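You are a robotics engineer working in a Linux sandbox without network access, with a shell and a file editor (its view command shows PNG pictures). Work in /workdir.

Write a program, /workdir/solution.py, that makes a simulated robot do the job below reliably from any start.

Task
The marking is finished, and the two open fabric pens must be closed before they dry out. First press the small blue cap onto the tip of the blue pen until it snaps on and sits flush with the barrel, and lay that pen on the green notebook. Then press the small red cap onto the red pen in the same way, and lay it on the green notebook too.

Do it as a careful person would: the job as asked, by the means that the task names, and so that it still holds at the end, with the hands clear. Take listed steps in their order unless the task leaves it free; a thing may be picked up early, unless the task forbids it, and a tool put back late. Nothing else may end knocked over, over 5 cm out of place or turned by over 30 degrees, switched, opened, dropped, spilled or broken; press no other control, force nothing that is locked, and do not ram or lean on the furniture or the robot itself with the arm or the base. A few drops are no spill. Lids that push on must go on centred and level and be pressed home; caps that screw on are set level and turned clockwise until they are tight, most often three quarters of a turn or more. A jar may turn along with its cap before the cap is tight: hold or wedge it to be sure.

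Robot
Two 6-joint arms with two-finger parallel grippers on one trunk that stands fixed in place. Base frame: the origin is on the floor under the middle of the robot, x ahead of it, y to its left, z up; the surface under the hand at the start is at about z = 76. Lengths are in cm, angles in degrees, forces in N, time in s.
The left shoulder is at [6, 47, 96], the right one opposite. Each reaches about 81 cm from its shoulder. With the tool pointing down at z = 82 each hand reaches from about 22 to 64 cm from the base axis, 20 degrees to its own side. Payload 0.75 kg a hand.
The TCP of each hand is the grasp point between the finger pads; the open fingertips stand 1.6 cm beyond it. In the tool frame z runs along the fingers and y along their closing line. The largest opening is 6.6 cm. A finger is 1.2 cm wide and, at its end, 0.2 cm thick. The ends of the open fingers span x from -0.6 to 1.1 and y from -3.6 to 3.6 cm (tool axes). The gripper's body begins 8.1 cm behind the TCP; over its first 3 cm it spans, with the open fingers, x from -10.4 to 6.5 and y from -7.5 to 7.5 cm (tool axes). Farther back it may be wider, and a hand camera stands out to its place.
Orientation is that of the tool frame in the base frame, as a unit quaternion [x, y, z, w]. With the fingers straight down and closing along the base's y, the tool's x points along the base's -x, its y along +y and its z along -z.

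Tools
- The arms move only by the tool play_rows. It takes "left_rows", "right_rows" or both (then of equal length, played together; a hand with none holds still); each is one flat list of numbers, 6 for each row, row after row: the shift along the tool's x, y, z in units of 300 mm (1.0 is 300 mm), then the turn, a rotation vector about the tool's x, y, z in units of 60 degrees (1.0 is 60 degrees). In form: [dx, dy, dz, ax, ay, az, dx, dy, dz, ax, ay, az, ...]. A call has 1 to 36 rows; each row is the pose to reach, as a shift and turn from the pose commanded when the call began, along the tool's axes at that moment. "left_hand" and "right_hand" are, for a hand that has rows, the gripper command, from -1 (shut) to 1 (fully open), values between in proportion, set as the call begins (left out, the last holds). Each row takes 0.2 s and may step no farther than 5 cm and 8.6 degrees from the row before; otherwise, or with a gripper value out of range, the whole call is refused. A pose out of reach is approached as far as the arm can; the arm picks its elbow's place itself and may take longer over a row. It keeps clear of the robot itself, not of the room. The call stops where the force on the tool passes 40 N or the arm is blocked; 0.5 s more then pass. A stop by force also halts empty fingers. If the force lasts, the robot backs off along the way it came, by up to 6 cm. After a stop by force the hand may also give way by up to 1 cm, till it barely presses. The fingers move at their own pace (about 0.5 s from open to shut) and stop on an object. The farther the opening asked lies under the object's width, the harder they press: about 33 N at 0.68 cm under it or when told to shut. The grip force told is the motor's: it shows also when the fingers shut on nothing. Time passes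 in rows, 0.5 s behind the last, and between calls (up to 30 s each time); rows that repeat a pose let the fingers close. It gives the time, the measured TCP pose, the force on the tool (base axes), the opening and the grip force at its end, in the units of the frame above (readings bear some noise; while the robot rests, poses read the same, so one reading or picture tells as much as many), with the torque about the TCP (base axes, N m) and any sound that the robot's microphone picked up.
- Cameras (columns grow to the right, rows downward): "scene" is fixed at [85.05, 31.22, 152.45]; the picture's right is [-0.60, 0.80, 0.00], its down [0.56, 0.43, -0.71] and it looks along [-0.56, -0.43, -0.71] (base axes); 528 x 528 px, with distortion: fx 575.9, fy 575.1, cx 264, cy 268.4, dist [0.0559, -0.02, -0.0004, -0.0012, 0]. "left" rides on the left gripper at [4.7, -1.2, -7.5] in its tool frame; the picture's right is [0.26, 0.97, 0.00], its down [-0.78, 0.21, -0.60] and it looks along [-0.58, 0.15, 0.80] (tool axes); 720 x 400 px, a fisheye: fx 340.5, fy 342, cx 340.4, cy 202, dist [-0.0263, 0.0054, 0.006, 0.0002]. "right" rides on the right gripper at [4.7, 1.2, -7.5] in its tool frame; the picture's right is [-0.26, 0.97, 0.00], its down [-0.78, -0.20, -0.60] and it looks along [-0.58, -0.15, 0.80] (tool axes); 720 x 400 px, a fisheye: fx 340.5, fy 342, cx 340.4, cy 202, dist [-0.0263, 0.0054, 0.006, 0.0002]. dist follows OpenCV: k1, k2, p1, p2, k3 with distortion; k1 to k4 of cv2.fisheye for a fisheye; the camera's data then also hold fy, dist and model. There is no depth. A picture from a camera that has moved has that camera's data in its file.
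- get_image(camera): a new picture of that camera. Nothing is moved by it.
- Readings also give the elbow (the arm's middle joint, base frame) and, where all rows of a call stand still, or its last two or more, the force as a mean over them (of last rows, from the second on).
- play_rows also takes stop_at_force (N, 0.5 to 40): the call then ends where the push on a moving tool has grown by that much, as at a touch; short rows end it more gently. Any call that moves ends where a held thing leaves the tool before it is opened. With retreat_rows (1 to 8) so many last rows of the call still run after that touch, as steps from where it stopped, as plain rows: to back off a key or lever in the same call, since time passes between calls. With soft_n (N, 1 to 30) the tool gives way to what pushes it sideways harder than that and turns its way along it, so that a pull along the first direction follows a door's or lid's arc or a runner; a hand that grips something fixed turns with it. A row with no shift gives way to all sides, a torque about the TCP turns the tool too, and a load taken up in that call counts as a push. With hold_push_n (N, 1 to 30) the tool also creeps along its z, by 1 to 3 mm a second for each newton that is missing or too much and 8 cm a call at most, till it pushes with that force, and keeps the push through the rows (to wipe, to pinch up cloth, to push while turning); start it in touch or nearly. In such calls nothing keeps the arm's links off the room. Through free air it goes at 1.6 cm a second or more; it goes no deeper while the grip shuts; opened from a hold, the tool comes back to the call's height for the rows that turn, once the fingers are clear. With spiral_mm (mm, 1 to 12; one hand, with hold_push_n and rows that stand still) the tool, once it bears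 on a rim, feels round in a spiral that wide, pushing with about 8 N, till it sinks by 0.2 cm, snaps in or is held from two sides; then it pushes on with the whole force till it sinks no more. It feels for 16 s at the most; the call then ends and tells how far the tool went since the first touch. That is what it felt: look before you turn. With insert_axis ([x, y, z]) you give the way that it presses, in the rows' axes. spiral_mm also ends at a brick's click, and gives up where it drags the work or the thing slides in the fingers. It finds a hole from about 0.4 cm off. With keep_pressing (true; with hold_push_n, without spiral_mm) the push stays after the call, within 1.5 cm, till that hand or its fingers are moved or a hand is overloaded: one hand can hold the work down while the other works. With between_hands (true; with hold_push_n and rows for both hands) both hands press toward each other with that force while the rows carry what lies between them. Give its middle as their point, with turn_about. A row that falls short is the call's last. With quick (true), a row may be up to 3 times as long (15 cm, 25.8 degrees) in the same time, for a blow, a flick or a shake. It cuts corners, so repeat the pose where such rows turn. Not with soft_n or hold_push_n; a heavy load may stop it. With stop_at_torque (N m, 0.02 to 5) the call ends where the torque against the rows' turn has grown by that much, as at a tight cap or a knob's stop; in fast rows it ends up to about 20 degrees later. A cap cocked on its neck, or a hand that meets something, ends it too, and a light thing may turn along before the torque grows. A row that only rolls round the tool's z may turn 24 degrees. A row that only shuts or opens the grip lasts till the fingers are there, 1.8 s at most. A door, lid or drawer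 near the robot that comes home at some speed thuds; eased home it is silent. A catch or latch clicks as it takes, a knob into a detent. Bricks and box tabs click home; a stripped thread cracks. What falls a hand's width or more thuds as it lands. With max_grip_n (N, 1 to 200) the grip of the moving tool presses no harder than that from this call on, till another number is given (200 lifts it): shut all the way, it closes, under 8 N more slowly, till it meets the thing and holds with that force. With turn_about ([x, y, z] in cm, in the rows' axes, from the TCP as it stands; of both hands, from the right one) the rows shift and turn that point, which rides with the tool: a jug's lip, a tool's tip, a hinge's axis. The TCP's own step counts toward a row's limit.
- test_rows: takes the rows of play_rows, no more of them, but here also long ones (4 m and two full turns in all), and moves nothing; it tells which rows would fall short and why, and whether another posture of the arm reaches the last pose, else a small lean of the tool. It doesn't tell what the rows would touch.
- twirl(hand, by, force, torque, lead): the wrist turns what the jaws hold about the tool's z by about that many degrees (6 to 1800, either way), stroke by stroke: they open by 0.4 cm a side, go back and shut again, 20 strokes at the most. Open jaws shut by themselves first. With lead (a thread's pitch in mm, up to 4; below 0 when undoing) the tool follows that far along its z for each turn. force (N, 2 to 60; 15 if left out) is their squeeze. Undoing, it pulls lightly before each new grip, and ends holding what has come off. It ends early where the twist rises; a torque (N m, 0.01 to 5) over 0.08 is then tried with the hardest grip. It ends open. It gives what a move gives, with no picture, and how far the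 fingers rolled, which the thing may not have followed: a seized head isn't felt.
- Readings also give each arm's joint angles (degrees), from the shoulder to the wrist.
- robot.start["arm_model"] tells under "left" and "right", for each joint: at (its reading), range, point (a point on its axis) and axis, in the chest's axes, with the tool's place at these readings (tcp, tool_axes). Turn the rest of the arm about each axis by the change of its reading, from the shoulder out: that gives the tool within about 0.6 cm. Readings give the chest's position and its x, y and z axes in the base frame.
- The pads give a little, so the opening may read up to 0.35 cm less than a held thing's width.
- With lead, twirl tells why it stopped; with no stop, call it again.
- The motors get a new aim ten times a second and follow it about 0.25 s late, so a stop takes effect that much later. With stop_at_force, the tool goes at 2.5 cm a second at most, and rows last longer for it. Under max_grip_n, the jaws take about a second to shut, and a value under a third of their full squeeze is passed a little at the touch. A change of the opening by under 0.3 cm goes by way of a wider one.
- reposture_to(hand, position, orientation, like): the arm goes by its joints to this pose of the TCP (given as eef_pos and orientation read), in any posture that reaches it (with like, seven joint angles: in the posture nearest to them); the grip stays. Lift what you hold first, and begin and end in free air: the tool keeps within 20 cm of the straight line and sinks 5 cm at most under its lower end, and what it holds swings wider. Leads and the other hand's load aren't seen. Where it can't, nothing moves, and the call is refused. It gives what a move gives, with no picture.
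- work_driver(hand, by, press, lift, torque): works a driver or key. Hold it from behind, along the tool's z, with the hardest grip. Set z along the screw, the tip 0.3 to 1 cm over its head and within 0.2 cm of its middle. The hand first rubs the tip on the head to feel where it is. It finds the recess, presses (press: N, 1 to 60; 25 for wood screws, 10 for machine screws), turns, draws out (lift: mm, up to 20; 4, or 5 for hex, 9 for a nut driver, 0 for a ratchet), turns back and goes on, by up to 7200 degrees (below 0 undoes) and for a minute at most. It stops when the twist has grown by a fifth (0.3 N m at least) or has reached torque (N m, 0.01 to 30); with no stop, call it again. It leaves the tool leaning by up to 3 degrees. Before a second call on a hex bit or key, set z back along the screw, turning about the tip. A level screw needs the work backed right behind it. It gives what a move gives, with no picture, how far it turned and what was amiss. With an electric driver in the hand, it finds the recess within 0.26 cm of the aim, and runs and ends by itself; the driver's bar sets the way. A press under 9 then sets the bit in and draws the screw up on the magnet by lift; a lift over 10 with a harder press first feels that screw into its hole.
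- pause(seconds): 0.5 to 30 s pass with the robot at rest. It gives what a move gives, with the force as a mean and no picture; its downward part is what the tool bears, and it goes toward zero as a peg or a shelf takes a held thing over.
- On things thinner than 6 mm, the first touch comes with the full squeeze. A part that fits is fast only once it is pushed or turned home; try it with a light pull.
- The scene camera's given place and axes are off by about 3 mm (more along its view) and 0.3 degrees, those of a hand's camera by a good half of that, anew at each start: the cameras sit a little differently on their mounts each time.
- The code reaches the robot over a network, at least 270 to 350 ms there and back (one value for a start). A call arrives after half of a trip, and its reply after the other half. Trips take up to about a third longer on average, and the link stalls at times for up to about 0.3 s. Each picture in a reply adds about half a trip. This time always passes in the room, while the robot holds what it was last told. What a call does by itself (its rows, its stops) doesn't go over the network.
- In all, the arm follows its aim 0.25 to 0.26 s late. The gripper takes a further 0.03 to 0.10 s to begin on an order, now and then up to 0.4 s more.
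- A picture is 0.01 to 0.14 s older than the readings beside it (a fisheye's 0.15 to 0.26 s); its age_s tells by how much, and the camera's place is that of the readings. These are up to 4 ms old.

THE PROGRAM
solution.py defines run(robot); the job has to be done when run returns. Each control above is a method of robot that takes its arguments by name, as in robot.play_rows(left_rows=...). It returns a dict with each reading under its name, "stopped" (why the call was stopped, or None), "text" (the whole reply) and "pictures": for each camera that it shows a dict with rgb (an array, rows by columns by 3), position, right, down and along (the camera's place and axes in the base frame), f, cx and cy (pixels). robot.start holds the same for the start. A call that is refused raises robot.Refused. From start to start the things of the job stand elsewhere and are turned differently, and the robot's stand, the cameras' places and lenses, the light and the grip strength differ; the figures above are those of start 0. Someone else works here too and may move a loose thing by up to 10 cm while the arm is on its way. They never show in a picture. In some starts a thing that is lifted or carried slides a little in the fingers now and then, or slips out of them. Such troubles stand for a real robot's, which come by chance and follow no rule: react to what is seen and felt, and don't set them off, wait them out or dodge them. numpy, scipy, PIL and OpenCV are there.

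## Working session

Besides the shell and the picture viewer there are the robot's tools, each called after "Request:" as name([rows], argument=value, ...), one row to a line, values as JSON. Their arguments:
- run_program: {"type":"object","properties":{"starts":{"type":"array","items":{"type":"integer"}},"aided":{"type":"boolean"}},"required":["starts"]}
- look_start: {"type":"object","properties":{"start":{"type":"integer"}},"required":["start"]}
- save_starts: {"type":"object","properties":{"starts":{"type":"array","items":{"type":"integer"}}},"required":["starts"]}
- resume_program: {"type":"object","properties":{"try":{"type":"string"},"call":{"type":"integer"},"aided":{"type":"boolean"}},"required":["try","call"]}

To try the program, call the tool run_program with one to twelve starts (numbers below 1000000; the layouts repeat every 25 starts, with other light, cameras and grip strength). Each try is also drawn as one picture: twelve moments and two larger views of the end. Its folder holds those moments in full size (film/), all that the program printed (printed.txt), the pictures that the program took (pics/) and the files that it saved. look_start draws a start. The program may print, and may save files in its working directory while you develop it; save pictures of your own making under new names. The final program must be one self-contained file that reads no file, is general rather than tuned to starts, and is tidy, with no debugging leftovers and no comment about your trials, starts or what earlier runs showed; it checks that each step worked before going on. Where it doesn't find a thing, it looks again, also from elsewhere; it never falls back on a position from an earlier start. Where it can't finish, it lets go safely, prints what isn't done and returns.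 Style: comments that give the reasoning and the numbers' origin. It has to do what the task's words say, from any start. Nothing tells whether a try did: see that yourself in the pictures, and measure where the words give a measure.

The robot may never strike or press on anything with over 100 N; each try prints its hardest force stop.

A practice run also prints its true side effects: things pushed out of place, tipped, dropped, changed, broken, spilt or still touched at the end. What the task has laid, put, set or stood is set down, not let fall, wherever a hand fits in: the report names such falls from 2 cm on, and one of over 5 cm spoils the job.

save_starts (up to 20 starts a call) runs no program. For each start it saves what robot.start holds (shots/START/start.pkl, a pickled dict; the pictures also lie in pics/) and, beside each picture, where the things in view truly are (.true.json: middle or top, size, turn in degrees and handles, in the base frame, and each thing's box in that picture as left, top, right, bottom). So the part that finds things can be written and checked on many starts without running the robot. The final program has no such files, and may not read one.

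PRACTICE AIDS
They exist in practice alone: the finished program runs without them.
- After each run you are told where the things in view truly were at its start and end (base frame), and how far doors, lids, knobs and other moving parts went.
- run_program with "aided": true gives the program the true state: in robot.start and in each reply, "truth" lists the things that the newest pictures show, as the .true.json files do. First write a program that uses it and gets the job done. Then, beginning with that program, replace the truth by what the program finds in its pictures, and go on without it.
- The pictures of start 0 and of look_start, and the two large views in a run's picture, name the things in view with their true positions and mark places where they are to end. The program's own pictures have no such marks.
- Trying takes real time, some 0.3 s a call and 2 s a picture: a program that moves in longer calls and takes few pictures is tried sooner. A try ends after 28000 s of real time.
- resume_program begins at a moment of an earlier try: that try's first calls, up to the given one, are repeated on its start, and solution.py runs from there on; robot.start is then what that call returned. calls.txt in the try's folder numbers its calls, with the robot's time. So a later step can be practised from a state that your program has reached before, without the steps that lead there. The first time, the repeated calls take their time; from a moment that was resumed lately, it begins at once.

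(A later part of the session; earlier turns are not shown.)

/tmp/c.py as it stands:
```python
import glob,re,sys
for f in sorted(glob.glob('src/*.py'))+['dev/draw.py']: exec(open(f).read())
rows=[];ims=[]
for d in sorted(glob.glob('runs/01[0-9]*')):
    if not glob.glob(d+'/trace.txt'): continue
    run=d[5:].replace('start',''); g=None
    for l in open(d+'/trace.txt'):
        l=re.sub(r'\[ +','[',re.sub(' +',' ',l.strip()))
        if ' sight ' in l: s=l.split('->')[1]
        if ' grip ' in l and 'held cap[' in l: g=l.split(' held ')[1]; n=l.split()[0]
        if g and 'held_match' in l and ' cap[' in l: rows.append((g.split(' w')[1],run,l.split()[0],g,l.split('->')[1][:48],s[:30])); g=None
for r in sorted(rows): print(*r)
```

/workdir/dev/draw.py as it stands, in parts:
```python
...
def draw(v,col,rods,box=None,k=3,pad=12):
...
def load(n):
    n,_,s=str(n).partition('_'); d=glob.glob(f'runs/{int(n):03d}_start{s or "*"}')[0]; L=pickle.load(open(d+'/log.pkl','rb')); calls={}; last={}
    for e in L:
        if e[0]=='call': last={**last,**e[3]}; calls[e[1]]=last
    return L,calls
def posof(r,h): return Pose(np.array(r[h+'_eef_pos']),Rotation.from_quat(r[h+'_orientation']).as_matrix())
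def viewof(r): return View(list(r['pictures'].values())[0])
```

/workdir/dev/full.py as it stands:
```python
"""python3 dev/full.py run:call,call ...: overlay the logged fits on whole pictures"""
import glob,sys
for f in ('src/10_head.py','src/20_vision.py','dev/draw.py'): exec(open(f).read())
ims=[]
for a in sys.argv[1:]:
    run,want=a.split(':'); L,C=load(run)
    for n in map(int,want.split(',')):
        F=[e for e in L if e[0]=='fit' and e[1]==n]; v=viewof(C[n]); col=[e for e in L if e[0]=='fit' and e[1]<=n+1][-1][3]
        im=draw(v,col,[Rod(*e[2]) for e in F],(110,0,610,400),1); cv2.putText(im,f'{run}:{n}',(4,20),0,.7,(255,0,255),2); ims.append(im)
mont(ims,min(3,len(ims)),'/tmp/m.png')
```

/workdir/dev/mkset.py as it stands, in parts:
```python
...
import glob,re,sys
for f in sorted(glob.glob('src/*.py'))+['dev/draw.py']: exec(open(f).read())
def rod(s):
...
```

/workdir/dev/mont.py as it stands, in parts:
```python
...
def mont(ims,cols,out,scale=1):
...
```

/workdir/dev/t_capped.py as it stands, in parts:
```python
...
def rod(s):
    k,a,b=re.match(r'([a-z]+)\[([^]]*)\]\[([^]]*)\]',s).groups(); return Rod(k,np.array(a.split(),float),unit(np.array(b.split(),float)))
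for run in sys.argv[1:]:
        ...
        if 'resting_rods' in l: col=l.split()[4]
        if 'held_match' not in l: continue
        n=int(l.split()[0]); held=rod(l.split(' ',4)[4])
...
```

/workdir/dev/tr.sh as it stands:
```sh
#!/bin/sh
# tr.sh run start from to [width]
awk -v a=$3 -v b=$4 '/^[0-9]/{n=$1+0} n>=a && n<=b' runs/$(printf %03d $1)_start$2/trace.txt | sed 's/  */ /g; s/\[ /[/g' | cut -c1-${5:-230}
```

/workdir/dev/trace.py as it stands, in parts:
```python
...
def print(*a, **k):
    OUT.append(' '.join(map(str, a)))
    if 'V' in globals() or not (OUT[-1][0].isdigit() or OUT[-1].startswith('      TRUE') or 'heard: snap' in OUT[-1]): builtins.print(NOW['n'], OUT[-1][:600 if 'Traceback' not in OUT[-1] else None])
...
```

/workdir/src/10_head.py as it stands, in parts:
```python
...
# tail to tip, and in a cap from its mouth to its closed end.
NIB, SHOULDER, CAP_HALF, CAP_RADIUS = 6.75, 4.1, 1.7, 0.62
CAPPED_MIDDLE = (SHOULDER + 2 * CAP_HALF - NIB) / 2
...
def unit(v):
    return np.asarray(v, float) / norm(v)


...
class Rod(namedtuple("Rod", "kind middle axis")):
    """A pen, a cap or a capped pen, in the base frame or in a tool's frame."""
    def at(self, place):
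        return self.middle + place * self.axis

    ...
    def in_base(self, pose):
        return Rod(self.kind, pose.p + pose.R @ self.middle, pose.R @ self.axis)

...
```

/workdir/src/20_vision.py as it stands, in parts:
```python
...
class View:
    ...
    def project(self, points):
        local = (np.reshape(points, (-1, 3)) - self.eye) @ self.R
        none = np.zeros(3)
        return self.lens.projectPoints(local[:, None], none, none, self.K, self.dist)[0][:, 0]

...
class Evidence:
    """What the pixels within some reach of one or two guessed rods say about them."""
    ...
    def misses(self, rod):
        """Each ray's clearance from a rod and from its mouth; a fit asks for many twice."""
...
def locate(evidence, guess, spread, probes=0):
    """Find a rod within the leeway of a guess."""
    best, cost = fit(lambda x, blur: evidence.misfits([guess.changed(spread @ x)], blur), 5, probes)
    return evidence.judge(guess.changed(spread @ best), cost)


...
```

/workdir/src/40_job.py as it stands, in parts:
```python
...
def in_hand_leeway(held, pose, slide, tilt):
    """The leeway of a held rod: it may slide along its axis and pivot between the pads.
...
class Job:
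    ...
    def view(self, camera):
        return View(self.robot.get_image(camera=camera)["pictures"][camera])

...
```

```bash
cd /workdir && sed -i "s/if ' sight ' in l:/if ' sight ' in l and '->' in l:/" /tmp/c.py; python3 /tmp/c.py
```

```text
1.0 012_10 171 cap[0.16 0. 1.34][-0.03 0. -1. ] w1.0  [cap[0.11 0.04 1.32][-0.02 0. -1. ] a1.00 f0.78  [cap[37.82 -15.63 78.22][-0.0
1.07 011_10 24 cap[0.12 0. 1.54][-0.01 0. -1. ] w1.07  [cap[0.03 0.1 1.53][0. 0. -1.] a1.00 f0.84 c32.  cap[41.72 -12.94 78.03][-0.01
1.15 010_3 26 cap[0.17 0. 1.45][0.01 0. -1. ] w1.15  [cap[0.13 -0.04 1.37][0.02 -0. -1. ] a0.96 f0.9  cap[36.55 -12.14 77.94][0.02 
1.15 011_3 117 cap[0.25 0. 1.51][-0.01 0. -1. ] w1.15  [cap[0.29 -0.04 1.6 ][-0.01 0. -1. ] a0.99 f0.9  cap[30.5 -12.19 78.2 ][0.04 -
1.15 011_3 26 cap[0.21 0. 1.52][-0.01 0. -1. ] w1.15  [cap[0.19 -0.05 1.48][-0. 0. -1.] a0.96 f0.95 c  cap[36.48 -12.18 78.14][0.03 
1.15 012_14 30 cap[0.12 0. 1.31][-0.01 0. -1. ] w1.15  [cap[0.13 -0.05 1.3 ][-0.01 -0. -1. ] a0.86 f0.  [cap[37.37 -7.46 77.9 ][-0.04
1.15 013_15 33 cap[0.14 0. 1.41][-0.02 0. -1. ] w1.15  [cap[0.18 -0. 1.42][-0.01 0. -1. ] a0.90 f0.94   [cap[41.79 -12.23 78.28][-0.0
1.16 010_5 35 cap[0.27 0. 1.37][0.03 0. -1. ] w1.16  [cap[0.24 -0.02 1.4 ][0.05 0. -1. ] a1.00 f0.89  cap[56.72 -52.38 77.67][-0.03
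1.16 012_13 34 cap[0.19 0. 1.57][0.02 0. -1. ] w1.16  [cap[0.2 -0.06 1.56][0.03 -0. -1. ] a0.88 f0.95  [cap[36.9 -16.49 77.86][-0.03
1.16 013_13 136 cap[0.18 0. 1.53][0.01 0. -1. ] w1.16  [cap[0.5 0.05 1.87][-0.28 -0. -0.96] a0.93 f0.9  [cap[30.78 -16.48 78.21][-0.0
1.16 013_13 35 cap[0.35 0. 1.61][0.02 0. -1. ] w1.16  [cap[0.7 0.01 1.81][-0.29 -0. -0.96] a0.95 f0.8  [cap[36.86 -16.51 78.05][-0.0
1.16 013_16 134 cap[0.47 0. 1.65][0. 0. -1.] w1.16  [cap[0.44 0.05 1.68][0.01 0. -1. ] a0.87 f0.95   [cap[31.08 -6.94 77.99][-0.03
1.16 013_5 100 cap[0.36 0. 1.71][0. 0. -1.] w1.16  [cap[0.39 -0.04 1.82][0.01 0. -1. ] a0.93 f0.87  [cap[56.63 -52.34 78. ][-0.01
1.16 013_5 222 cap[0.08 0. 1.38][-0.01 0. -1. ] w1.16  [cap[0.26 -0.07 1.79][-0.23 -0. -0.97] a0.94 f0  [cap[52.4 -48.08 78.01][-0.02
1.17 010_4 147 cap[0.17 0. 1.36][0.01 0. -1. ] w1.17  [cap[0.15 -0.12 1.3 ][0.02 0. -1. ] a0.99 f0.89  cap[31.39 -7.21 77.68][-0.07 
1.17 010_4 27 cap[0.21 0. 1.54][0.01 0. -1. ] w1.17  [cap[0.17 -0.09 1.51][0.03 0. -1. ] a0.99 f0.86  cap[37.38 -7.27 77.63][-0.06 
1.17 011_9 146 cap[0.29 0. 1.49][-0.03 0. -1. ] w1.17  [cap[0.23 0.08 1.5 ][-0.01 0. -1. ] a0.95 f0.96  cap[31.05 -7.24 78.14][-0.02 
1.17 011_9 33 cap[0.18 0. 1.5 ][-0.03 0. -1. ] w1.17  [cap[0.16 0.07 1.48][-0.03 0. -1. ] a0.99 f0.94  cap[37.09 -7.17 77.96][-0.02 
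1.17 012_11 35 cap[0.36 0. 1.54][-0.22 0. -0.97] w1.17  [cap[0.44 -0.01 1.6 ][-0.22 -0. -0.98] a0.94 f0  [cap[41.78 -0.69 77.81][-0.03
1.17 012_12 31 cap[0.33 0. 1.31][-0.01 0. -1. ] w1.17  [cap[0.33 -0.09 1.26][-0.02 0. -1. ] a0.93 f0.9  [cap[37.17 -12.72 77.84][-0.0
1.17 013_11 124 cap[0.11 0. 1.23][-0.03 0. -1. ] w1.17  [cap[0.25 -0.02 1.39][-0.04 0. -1. ] a0.87 f0.9  [cap[35.76 -0.68 77.77][-0.04
1.17 013_11 32 cap[0.22 0. 1.36][-0.23 0. -0.97] w1.17  [cap[0.23 -0.01 1.45][-0.21 -0. -0.98] a0.98 f0  [cap[41.74 -0.75 77.96][-0.03
1.17 013_12 144 cap[0.13 0. 1.57][-0.01 0. -1. ] w1.17  [cap[0.19 -0.08 1.6 ][-0.02 0. -1. ] a0.83 f0.9  [cap[31.18 -12.81 78.09][-0.0
1.17 013_12 35 cap[0.32 0. 1.55][-0.01 0. -1. ] w1.17  [cap[0.34 -0.05 1.52][-0.01 0. -1. ] a0.82 f0.9  [cap[37.1 -12.75 78.09][-0.01
1.17 013_14 263 cap[0.15 0. 1.4 ][-0.01 0. -1. ] w1.17  [cap[0.42 -0.04 1.48][-0.35 0. -0.94] a0.93 f0.  [cap[31.34 -7.55 78.04][-0.04
1.17 013_14 32 cap[0.31 0. 1.43][-0.02 0. -1. ] w1.17  [cap[0.35 -0.04 1.52][-0.02 0. -1. ] a0.86 f0.8  [cap[37.29 -7.49 78.08][-0.04
1.17 013_17 143 cap[0.19 0. 1.43][0.01 0. -1. ] w1.17  [cap[0.2 -0.02 1.45][0.03 0. -1. ] a0.97 f0.94   [cap[30.72 -6.77 78.05][-0.01
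1.17 013_17 37 cap[0.32 0. 1.42][0.01 0. -1. ] w1.17  [cap[0.32 -0.02 1.49][0.03 -0. -1. ] a0.99 f0.9  [cap[36.72 -6.81 78.08][-0.01
1.18 010_2 25 cap[0.27 0. 1.55][-0.01 0. -1. ] w1.18  [cap[0.21 0.06 1.54][0. -0. -1.] a0.99 f0.94 c2  cap[37.3 -7.43 77.65][-0.03 0
1.18 010_7 125 cap[0.31 0. 1.58][0.02 0. -1. ] w1.18  [cap[0.33 -0.11 1.61][0.02 0. -1. ] a0.99 f0.93  cap[30.98 -6.88 77.78][-0.03 
1.18 010_7 33 cap[0.43 0. 1.56][0.02 0. -1. ] w1.18  [cap[0.39 -0.1 1.51][0.03 0. -1. ] a0.99 f0.92   cap[37.02 -6.86 77.7 ][-0.04 
1.18 011_2 118 cap[0.19 0. 1.63][-0.01 0. -1. ] w1.18  [cap[0.16 0.1 1.67][-0.01 0. -1. ] a0.95 f0.94   cap[31.24 -7.6 78.04][-0.02 0
1.18 011_2 26 cap[0.34 0. 1.59][-0.01 0. -1. ] w1.18  [cap[0.3 0.05 1.59][-0.01 0. -1. ] a1.00 f0.93   cap[37.25 -7.46 77.81][-0.03 
1.18 011_8 29 cap[0.21 0. 1.48][0.04 0. -1. ] w1.18  [cap[0.23 0.03 1.57][0.04 0. -1. ] a1.00 f0.85   cap[37.05 -6.21 77.68][-0.09 
1.18 012_8 35 cap[0.24 0. 1.38][0.03 0. -1. ] w1.18  [cap[0.27 0.03 1.47][0.03 -0. -1. ] a0.99 f0.85  [cap[37.08 -6.21 77.63][-0.08
1.18 013_15 128 cap[0.31 0. 1.59][-0.01 0. -1. ] w1.18  [cap[0.36 -0.02 1.62][-0.01 0. -1. ] a0.90 f0.9  [cap[35.9 -12.23 78.16][-0.02
1.18 013_8 136 cap[0.09 0. 1.32][0.04 0. -1. ] w1.18  [cap[0.16 0.07 1.45][0.04 0. -1. ] a0.92 f0.92   [cap[30.98 -6.14 77.81][-0.08
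1.18 013_8 38 cap[0.23 0. 1.38][0.03 0. -1. ] w1.18  [cap[0.3 0.06 1.57][0.04 -0. -1. ] a0.98 f0.86   [cap[37.01 -6.25 77.8 ][-0.09
1.19 010_6 135 cap[0.09 0. 1.35][0.02 0. -1. ] w1.19  [cap[0.13 -0.01 1.39][0.03 0. -1. ] a0.95 f0.93  cap[31.18 -12.3 77.85][-0.04 
1.19 010_6 35 cap[0.3 0. 1.51][0.03 0. -1. ] w1.19  [cap[0.33 -0.07 1.54][0.03 0. -1. ] a0.99 f0.95  cap[37.2 -12.22 77.57][-0.05 
1.19 012_10 32 cap[0.38 0. 1.66][-0.01 0. -1. ] w1.19  [cap[0.36 0.09 1.7 ][-0. 0. -1.] a1.00 f0.89 c1  [cap[41.72 -12.91 77.97][-0.0
1.19 013_14 144 cap[0.38 0. 1.61][-0.02 0. -1. ] w1.19  [cap[0.79 -0.02 1.58][-0.4 -0. -0.91] a0.96 f0.  [cap[36.88 -8.47 78.09][-0.03
1.19 013_16 34 cap[0.16 0. 1.37][-0. 0. -1.] w1.19  [cap[0.18 0.04 1.43][0.01 0. -1. ] a0.90 f0.92   [cap[37.05 -6.97 78.04][-0.03
```

```bash
cd /workdir && cat > /tmp/z2.py <<'E'
import glob,sys
for f in sorted(glob.glob('src/*.py'))+['dev/draw.py']: exec(open(f).read())
ims=[]
for run,k in [('12_10',0),('12_10',1),('11_10',0),('13_16',1),('13_8',1),('13_11',1),('11_2',1),('13_15',1),('11_9',1),('11_3',1)]:
    L,C=load(run); r,s=run.split('_'); T=list(open(f'runs/{int(r):03d}_start{s}/trace.txt')); N=[]
    for l in T:
        if 'paired' in l: a=int(l.split()[0])
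        if ' press ' in l: N.append(a)
    n=N[k]-1
    F=[Rod(*e[2]) for e in L if e[0]=='fit' and e[1]==n and e[2][0]=='cap']; v=viewof(C[n]); c=v.project(F[0].at(1.2))[0].astype(int)
    im=cv2.copyMakeBorder(v.rgb[...,::-1],80,80,80,80,0)[c[1]+80-65:c[1]+80+55,c[0]+80-40:c[0]+80+40]
    im=(255*(im/255.)**.7).astype(np.uint8); im=cv2.resize(im,None,fx=3.7,fy=3.7,interpolation=cv2.INTER_CUBIC); cv2.putText(im,f'{run}:{n}',(4,20),0,.7,(255,0,255),2); ims.append(im)
mont(ims,5,'/tmp/m.png')
E
python3 /tmp/z2.py
```

```text
(no output)
```

View /tmp/m.png

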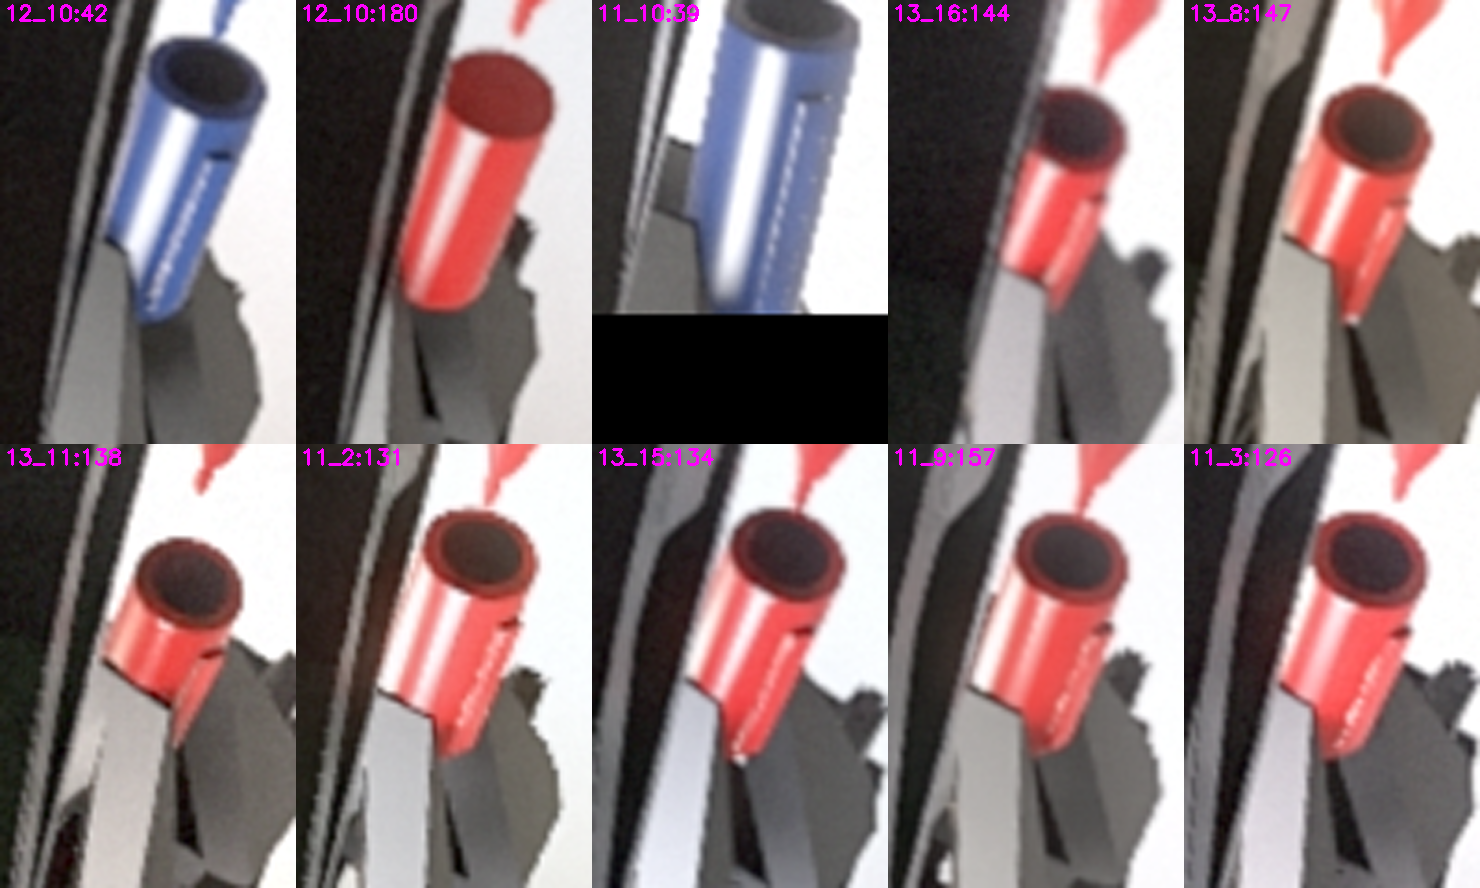

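```bash
cd /workdir && cat > /tmp/f.py <<'E'
import glob,sys
for f in sorted(glob.glob('src/*.py'))+['dev/draw.py']: exec(open(f).read())
ims=[]
for run in ['12_10','13_8','13_11','13_12','13_13','13_14','13_15','13_16','13_17','11_2']:
    L,C=load(run); P=[]
    for e in L:
        if e[0]=='call' and e[2]=='get_image' and 'right' in e[3]['pictures']:
            r=C[e[1]]; w=r['right_grip_width']; p=posof(r,'right')
            if 2.8<w<3.2 and p.p[2]>88: P.append((viewof(r),p,w))
    v,p,w=P[0]; k=4
    x0,y0=290,85; im=v.rgb[y0:y0+90,x0:x0+170,::-1]; im=(255*(im/255.)**.6).astype(np.uint8); im=cv2.resize(im,None,fx=k,fy=k,interpolation=cv2.INTER_CUBIC)
    for s in(-1,1):
        for x in(-.5,0,.5,1):
            u=(v.project(p.p+p.R@[x,s*w/2,1.6])[0]-[x0,y0]+.5)*k; cv2.circle(im,tuple(u.astype(int).tolist()),2,(0,255,0) if x else (0,0,255),-1)
    cv2.putText(im,run,(4,20),0,.7,(255,0,255),2); ims.append(im)
mont(ims[:9],3,'/tmp/m.png')
E
python3 /tmp/f.py
```

```text
(no output)
```

View /tmp/m.png

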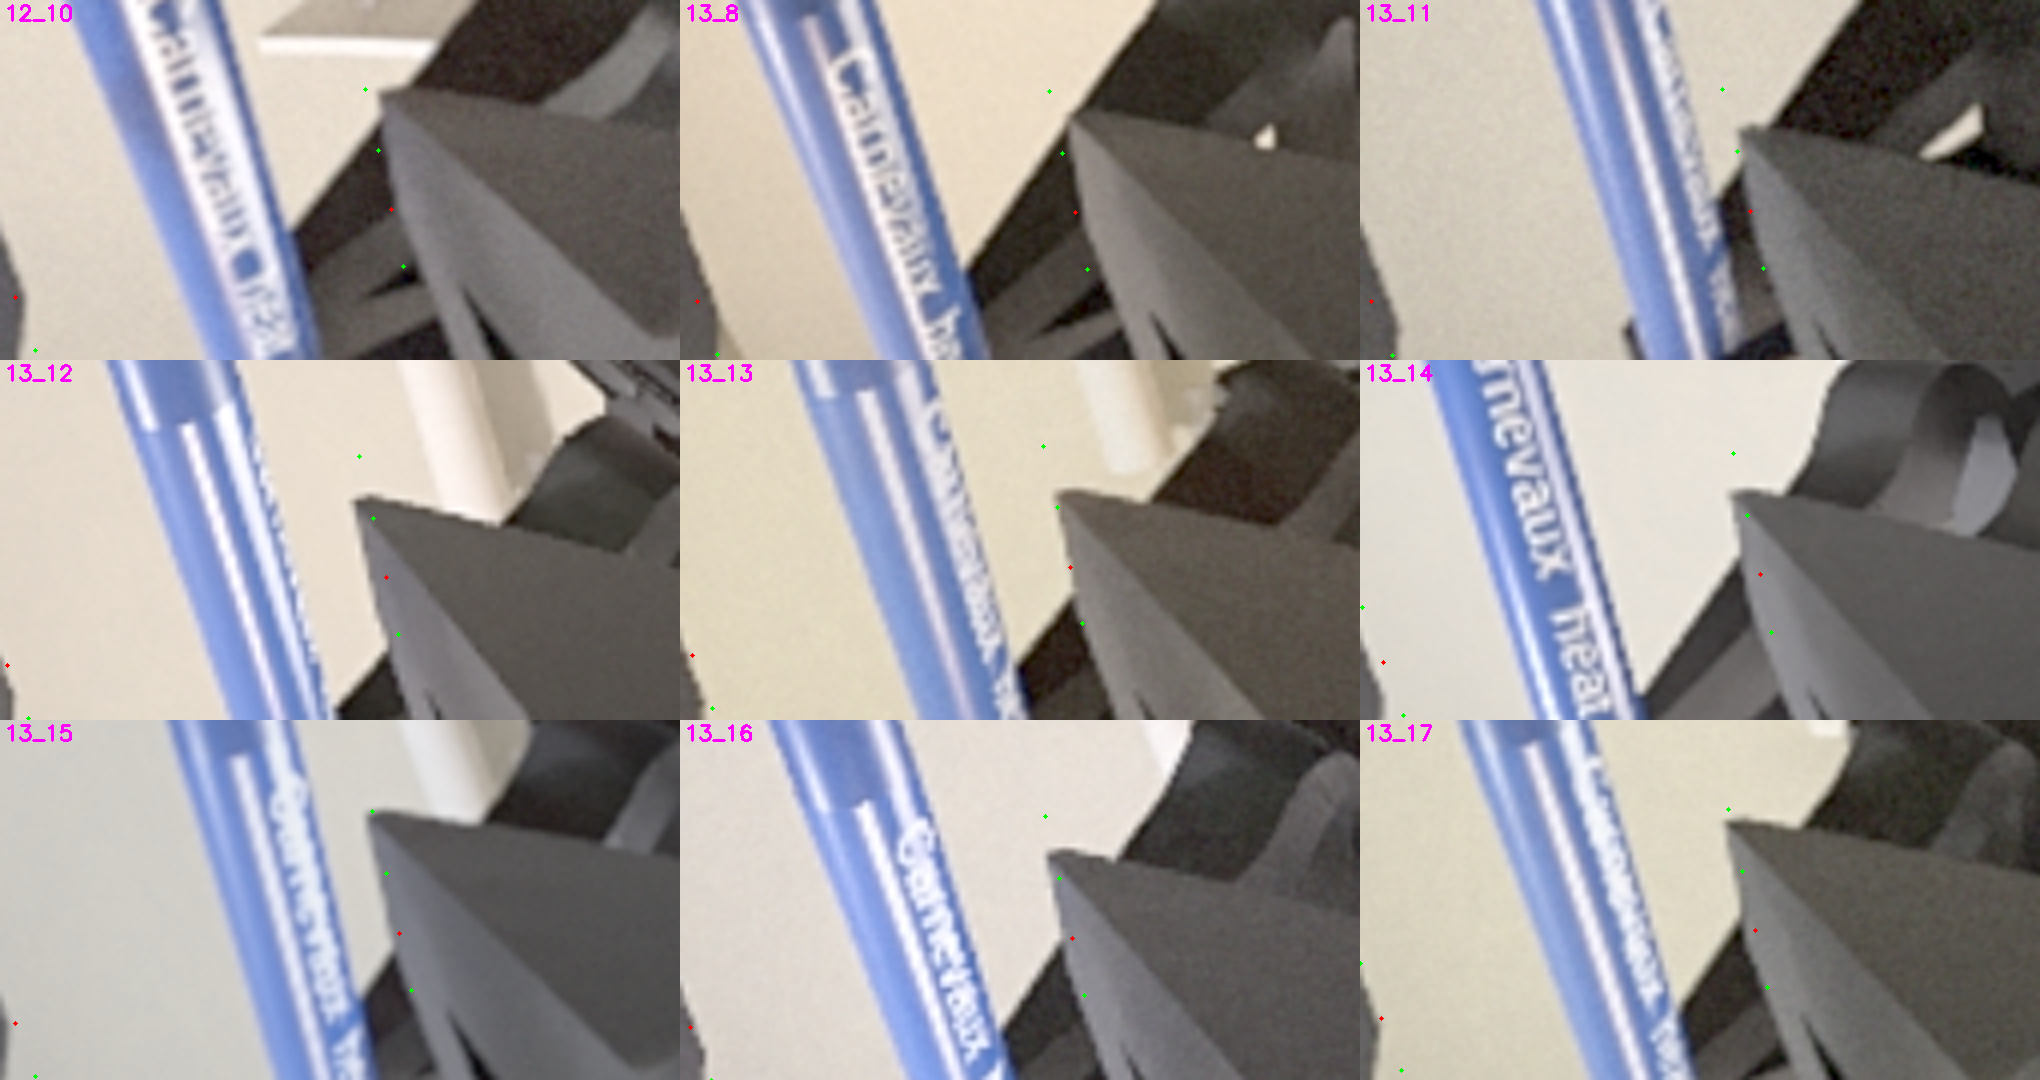

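```bash
cd /workdir && grep -h wears_cap runs/013*/trace.txt | cut -c1-40 | tr '\n' ';'; dev/tr.sh 13 16 140 163 200; sed -i 's/v=viewof(C\[n\]); col=/v=viewof(C[n]); col=/' dev/full.py; python3 dev/full.py 13_13:35,136 13_14:144,263 13_5:222 13_16:162
```

```text
60 92s wears_cap  left -> True ;157 254s wears_cap  left -> True ;72 111s wears_cap  left -> True ;179 283s wears_cap  left -> True ;71 106s wears_cap  left -> True ;163 254s wears_cap  left -> True ;194 302s wears_cap  left -> True ;305 472s wears_cap  left -> True ;63 96s wears_cap  left -> True ;155 240s wears_cap  left -> True ;65 99s wears_cap  left -> True ;162 253s wears_cap  left -> False ;75 122s wears_cap  left -> True ;170 279s wears_cap  left -> True ;137 229s wears_cap  left -> True ;267 443s wears_cap  left -> True ;66 107s wears_cap  left -> True ;166 263s wears_cap  left -> True ;141 225s paired_match 0.40 -> [-0.36 0.04 0.9 -0.04 0.15 0. ] a0.99 f0.60 a0.99 f0.94 OFF [0.18 0.12 -0.01] gap 0.78 ang [-1.05 -1.91 0.13]
143 232s settle right P[34.3 -17.68 101.98]z[0.03 -0.07 -1. ]x[-0.71 -0.71 0.03] -> None at [34.29 -17.72 101.95] lead [-0.01 -0.11 -0.75]
 TRUE [('red fab', [33.8, -19.0, 90.8], -83.0, 6), ('pen cap', [34.0, -18.2, 99.9], -103.0, 3)]
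145 232s paired_match 0.40 -> [-0.39 0.08 0.72 -0.05 0.17 0. ] a0.98 f0.51 a0.98 f0.95 OFF [-0.04 -0. 0. ] gap 1.47 ang [-0.22 -0.49 0.04]
 !! 156 ['heard: snap']
158 247s press left right [-0.01 0.1 1. ] 1.47 -> True 
 TRUE [('red fab', [33.7, -18.9, 90.0], -81.0, 5), ('pen cap', [34.2, -18.9, 95.8], -101.0, 5)]
162 253s wears_cap left -> False 
Trying again: the cap has not stayed on the pen.
163 253s resting_rods view163 red cap [36.72 -7.22 77.73] 65 -> [] 
 TRUE [('red fab', [28.4, 30.6, 96.2], -138.0, 94), ('pen cap', [33.3, 27.6, 95.8], -127.0, 94)]
```

View /tmp/m.png

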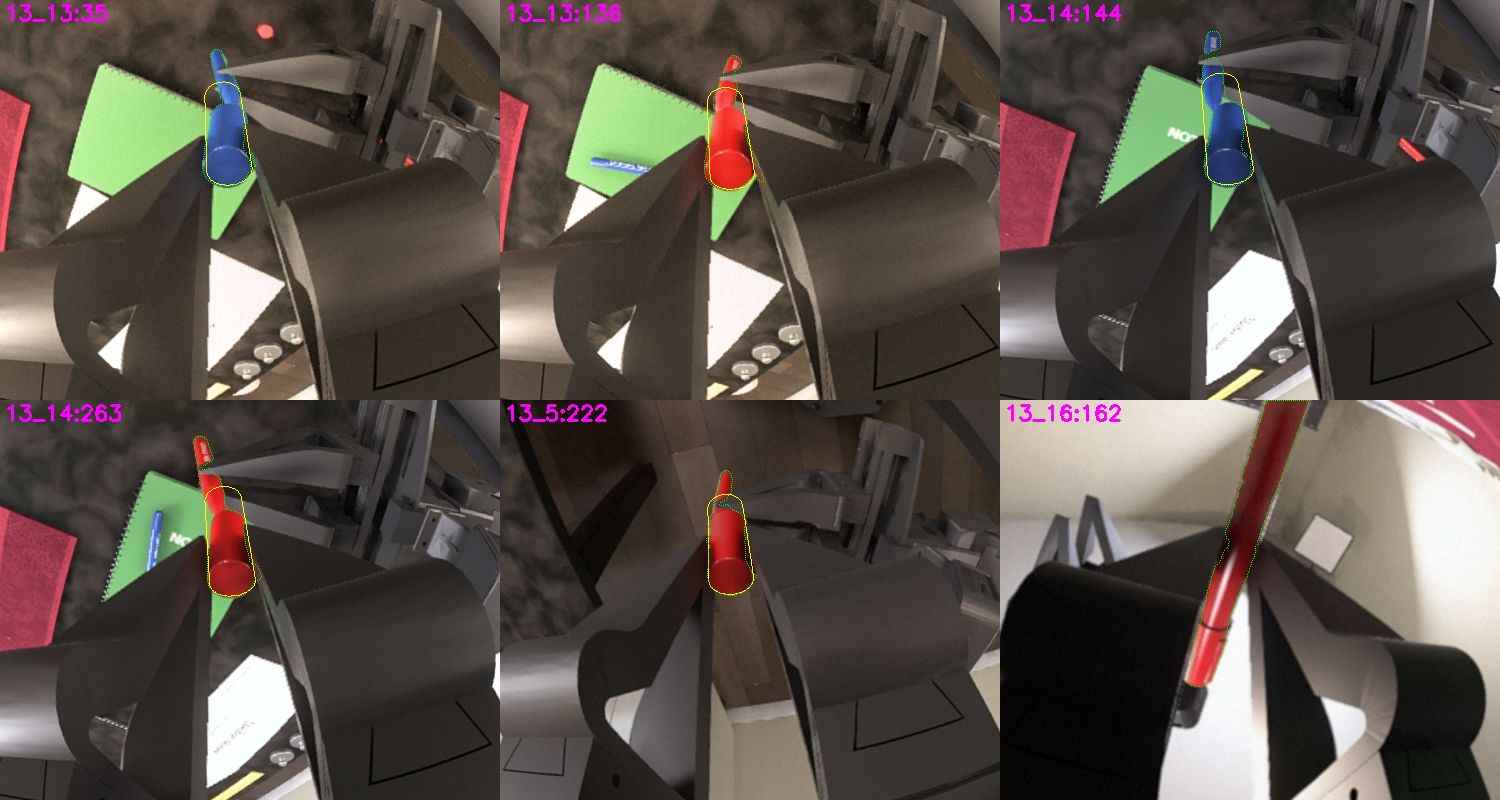

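```bash
cd /workdir && sed -i 's/6.75, 4.1, 1.7, 0.62/6.75, 4.1, 1.7, 0.65/' src/10_head.py && cat dev/t_capped.py | head -30; cat > /tmp/w.py <<'E'
import glob,re,sys
for f in sorted(glob.glob('src/*.py'))+['dev/draw.py']: exec(open(f).read())
def rod(s):
    k,a,b=re.search(r'([a-z]+)\[([^]]*)\]\[([^]]*)\]',s).groups(); return Rod(k,np.array(a.split(),float),unit(np.array(b.split(),float)))
for d in sorted(glob.glob('runs/01[23]*')):
    run=d[5:].replace('start',''); L,C=load(run)
    for l in open(d+'/trace.txt'):
        w=l.split()
        if 'resting_rods' in l: col=w[4]
        if 'held_match' in l and ' pen[' in l: nb=int(w[0]); held=rod(l.split('->')[1] if 'True' in l else l)
        if 'wears_cap' in l:
            out=[]
            for n in(nb,int(w[0])):
                v=viewof(C[n]); P=posof(C[n],w[3]); pens=[held._replace(kind=k).in_base(P) for k in('capped','pen')]; e=Evidence(v,col,pens[:1],1)
                a,b=(locate(e,p,in_hand_leeway(held,P,.6,6)) for p in pens)
                c,dd=(locate(e,p,in_hand_leeway(held,P,.15,4)) for p in pens)
                ring=(e.misses(dd.rod._replace(kind='capped'))[0]<0)&(e.misses(dd.rod)[0]>.08)
                out.append(f'{b.cost-a.cost:6.1f} {dd.cost-c.cost:6.1f} {e.coloured[ring].mean():.2f}')
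            print(run,col,' | '.join(out))
E
python3 /tmp/w.py
```

```text
"""python3 dev/t_capped.py run_start ...: does a held pen show its cap?"""
import glob,re,sys
for f in sorted(glob.glob('src/*.py'))+['dev/draw.py']: exec(open(f).read())
ims=[]
def rod(s):
    k,a,b=re.match(r'([a-z]+)\[([^]]*)\]\[([^]]*)\]',s).groups(); return Rod(k,np.array(a.split(),float),unit(np.array(b.split(),float)))
for run in sys.argv[1:]:
    L,C=load(run); n,s=run.split('_'); d=f'runs/{int(n):03d}_start{s}/'; lines=list(open(d+'trace.txt')); paired={int(l.split()[0])-1 for l in lines if 'paired_match' in l}
    for l in lines:
        if 'resting_rods' in l: col=l.split()[4]
        if 'held_match' not in l: continue
        n=int(l.split()[0]); held=rod(l.split(' ',4)[4])
        if held.kind=='cap' or n in paired: continue
        v=viewof(C[n]); side=list(C[n]['pictures'])[0]; P=posof(C[n],side)
        e=Evidence(v,col,[held._replace(kind='capped').in_base(P)],1.0)
        M=[locate(e,held._replace(kind=k).in_base(P),in_hand_leeway(held,P,.4,4)) for k in('pen','capped')]
        print(run,n,side,col,held.kind,' '.join(f'{m.cost:.1f}' for m in M),f'{M[0].cost-M[1].cost:.1f}')
        ims.append(strip(v,col,[M[held.kind=='capped'].rod],f'{run}:{n}',1))
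mont(ims[:20],10,'/tmp/m.png')
012_10 blue  -19.4  -20.1 0.00 |   42.0   65.6 0.47
012_11 blue  -17.5  -20.7 0.00 |   41.5   66.7 0.50
012_13 blue  -20.7  -23.4 0.00 |   23.5   46.6 0.33
012_14 blue  -25.6  -29.3 0.00 |   19.3   35.3 0.23
012_8 blue  -18.8  -21.0 0.00 |   22.9   41.6 0.28
013_11 blue  -19.0  -24.7 0.00 |   11.2   29.7 0.19
013_11 red  -20.4  -25.8 0.00 |   13.4   32.3 0.20
013_12 blue  -25.2  -28.9 0.00 |   20.0   32.4 0.23
013_12 red  -25.4  -29.4 0.00 |   22.5   37.6 0.28
013_13 blue  -21.2  -23.1 0.00 |   18.6   41.1 0.26
013_13 red  -24.7  -30.8 0.00 |    9.1   24.9 0.16
013_14 blue  -20.9  -26.8 0.00 |    5.4   18.1 0.12
013_14 red  -30.6  -32.4 0.00 |    4.5   15.4 0.10
013_15 blue  -12.7  -19.7 0.04 |   19.7   31.5 0.20
013_15 red  -26.1  -31.4 0.00 |   15.0   32.3 0.22
013_16 blue  -22.2  -25.1 0.01 |    9.3   17.1 0.08
013_16 red  -27.1  -29.2 0.00 |   -7.0   -5.4 0.02
013_17 blue  -18.1  -24.7 0.00 |   26.6   49.1 0.34
013_17 red  -21.8  -27.4 0.00 |   21.9   41.0 0.29
013_5 blue  -14.3  -18.0 0.00 |    4.7   14.6 0.23
013_5 red  -24.5  -29.8 0.00 |    1.7   12.7 0.13
013_8 blue  -23.6  -28.5 0.00 |    6.3   21.5 0.14
013_8 red  -25.0  -28.3 0.00 |   11.8   28.2 0.20
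```

```bash
cd /workdir && dev/tr.sh 13 5 0 56 210 | grep -v "!!"; python3 dev/full.py 13_5:6,$(awk '/ sight / && $1>=7 && $1<=45 {printf "%s,",$1}' runs/013_start5/trace.txt | sed 's/,$//')
```

```text
0 0s resting_rods view0 blue pen [37. 0. 96.] 65 -> [pen[74.71 -40.51 76.41][0.75 0.67 0.03]] 
0 0s resting_rods view0 blue cap [74.71 -40.51 76.41] 65 -> [cap[57.23 -52.07 77.66][0. 0.01 1. ]] 
0 0s resting_rods view0 red pen [57.23 -52.07 77.66] 65 -> [pen[69.39 -34.71 76.57][0.74 0.67 -0.01]] 
0 0s resting_rods view0 red cap [57.23 -52.07 77.66] 65 -> [cap[53.15 -47.82 77.69][0. 0.01 1. ]] 
 TRUE [('blue fa', [74.2, -40.7, 76.5], -48.0, 90), ('noteboo', [63.6, -68.2, 76.7], -128.0, 0), ('red fab', [68.6, -35.0, 76.5], -48.0, 90), ('pen cap', [52.3, -48.1, 77.7], -135.0, 0), ('pen cap', [56.6, -52.
1 0s find_book -> None [63.67 -68.37 76.85] [20.87 15.13]
3 5s resting_rods view3 blue pen [74.71 -40.51 76.41] 14 -> [pen[73.97 -40.88 76.92][0.74 0.67 -0.04]] 
5 11s settle right P[72.36 -42.32 80.3 ]z[0.53 0.47 -0.71]x[-0.53 -0.47 -0.71] -> None at [72.61 -42.44 80.57] lead [0.04 -0.24 -0.12]
 TRUE [('blue fa', [82.5, -44.0, 76.5], -54.0, 90)]
6 11s sight right pen[73.97 -40.88 76.92][0.74 0.67 -0.04] 0.60 0.30 RAISED Setback('the blue pen is not before the right hand')
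Trying again: the blue pen is not before the right hand.
9 15s resting_rods view9 blue pen [73.97 -40.88 76.92] 14 -> [pen[82.58 -43.51 76.65][0.84 0.53 -0.1 ]] 
12 18s resting_rods view12 blue pen [82.58 -43.51 76.65] 14 -> [pen[81.93 -44.13 76.88][0.81 0.58 -0.04]] 
13 22s settle right P[77.32 -47.06 80.33]z[0.72 0.2 -0.66]x[-0.43 -0.62 -0.66] -> None at [77.21 -46.91 80.02] lead [0.15 -0.39 0.2 ]
14 22s sight right pen[81.93 -44.13 76.88][0.81 0.58 -0.04] 0.60 0.30 -> [pen[81.98 -44.01 76.74][0.82 0.57 -0.05], True] a1.00 f0.93
15 25s settle right P[77.32 -46.87 79.73]z[0.73 0.19 -0.66]x[-0.44 -0.61 -0.66] -> None at [77.28 -46.86 79.48] lead [0.19 -0.39 0.45]
19 30s lower right -> True at [77.38 -46.93 78.5 ] lead [0.19 -0.39 0.45]
21 34s grip right pen[81.98 -44.01 76.74][0.82 0.57 -0.05] RAISED Setback('the right hand missed the pen')
Trying again: the right hand missed the pen.
 TRUE [('blue fa', [82.8, -44.5, 76.5], -51.0, 90)]
24 37s resting_rods view24 blue pen [81.93 -44.13 76.88] 14 -> [pen[82.21 -44.62 76.58][0.79 0.62 -0.04]] 
25 41s settle right P[77.75 -47.63 80.02]z[0.75 0.06 -0.66]x[-0.54 -0.52 -0.66] -> None at [77.78 -47.75 80.11] lead [0.16 -0.28 0.36]
26 41s sight right pen[82.21 -44.62 76.58][0.79 0.62 -0.04] 0.60 0.30 -> [pen[82.34 -45.01 76.34][0.83 0.53 -0.16], True] a1.00 f0.69
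27 45s settle right P[77.64 -47.68 79.9 ]z[0.73 0.17 -0.66]x[-0.46 -0.6 -0.66] -> None at [77.64 -47.63 79.99] lead [0.16 -0.33 0.27]
34 54s lower right -> True at [77.84 -47.67 78.22] lead [0.16 -0.33 0.27]
35 56s grip right pen[82.34 -45.01 76.34][0.83 0.53 -0.16] -> None held pen[-2.54 0. 4.96][-0.6 0. 0.8] w0.88
Trying again: the right hand has lost what it held.
 TRUE [('blue fa', [82.5, -46.2, 76.5], -60.0, 90)]
37 58s resting_rods view37 blue pen [57.23 -52.07 77.66] 65 -> [pen[83.07 -45.94 76.4 ][0.86 0.51 0.02]] 
39 61s resting_rods view39 blue pen [83.07 -45.94 76.4 ] 14 -> [pen[81.82 -46.43 76.77][0.87 0.49 -0.04]] 
40 65s settle right P[76.97 -48.93 80.27]z[0.7 0.2 -0.69]x[-0.53 -0.5 -0.69] -> None at [76.94 -48.91 80.17] lead [0.18 -0.35 0.37]
41 65s sight right pen[81.82 -46.43 76.77][0.87 0.49 -0.04] 0.60 0.30 -> [pen[82.03 -46.2 76.83][0.88 0.48 -0.05], True] a1.00 f0.93
42 68s settle right P[77.15 -48.65 79.87]z[0.7 0.19 -0.69]x[-0.54 -0.49 -0.69] -> None at [77.06 -48.68 79.74] lead [0.27 -0.33 0.5 ]
49 77s lower right -> True at [77.37 -48.75 78.05] lead [0.27 -0.33 0.5 ]
50 79s grip right pen[82.03 -46.2 76.83][0.88 0.48 -0.05] -> None held pen[-3.09 0. 4.58][-0.68 0. 0.74] w0.9
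Trying again: the right hand has lost what it held.
 TRUE [('blue fa', [81.8, -47.5, 76.5], -63.0, 90)]
52 81s resting_rods view52 blue pen [57.23 -52.07 77.66] 65 -> [pen[82.23 -47.32 76.4 ][0.88 0.47 0.02]] 
Trying again: stopped in row 1 (right hand): the held thing left the tool; the commanded pose is now the measured one.
55 85s resting_rods view55 blue pen [82.23 -47.32 76.4 ] 14 -> [pen[81.07 -47.58 76.86][0.89 0.45 -0.04]] 
```

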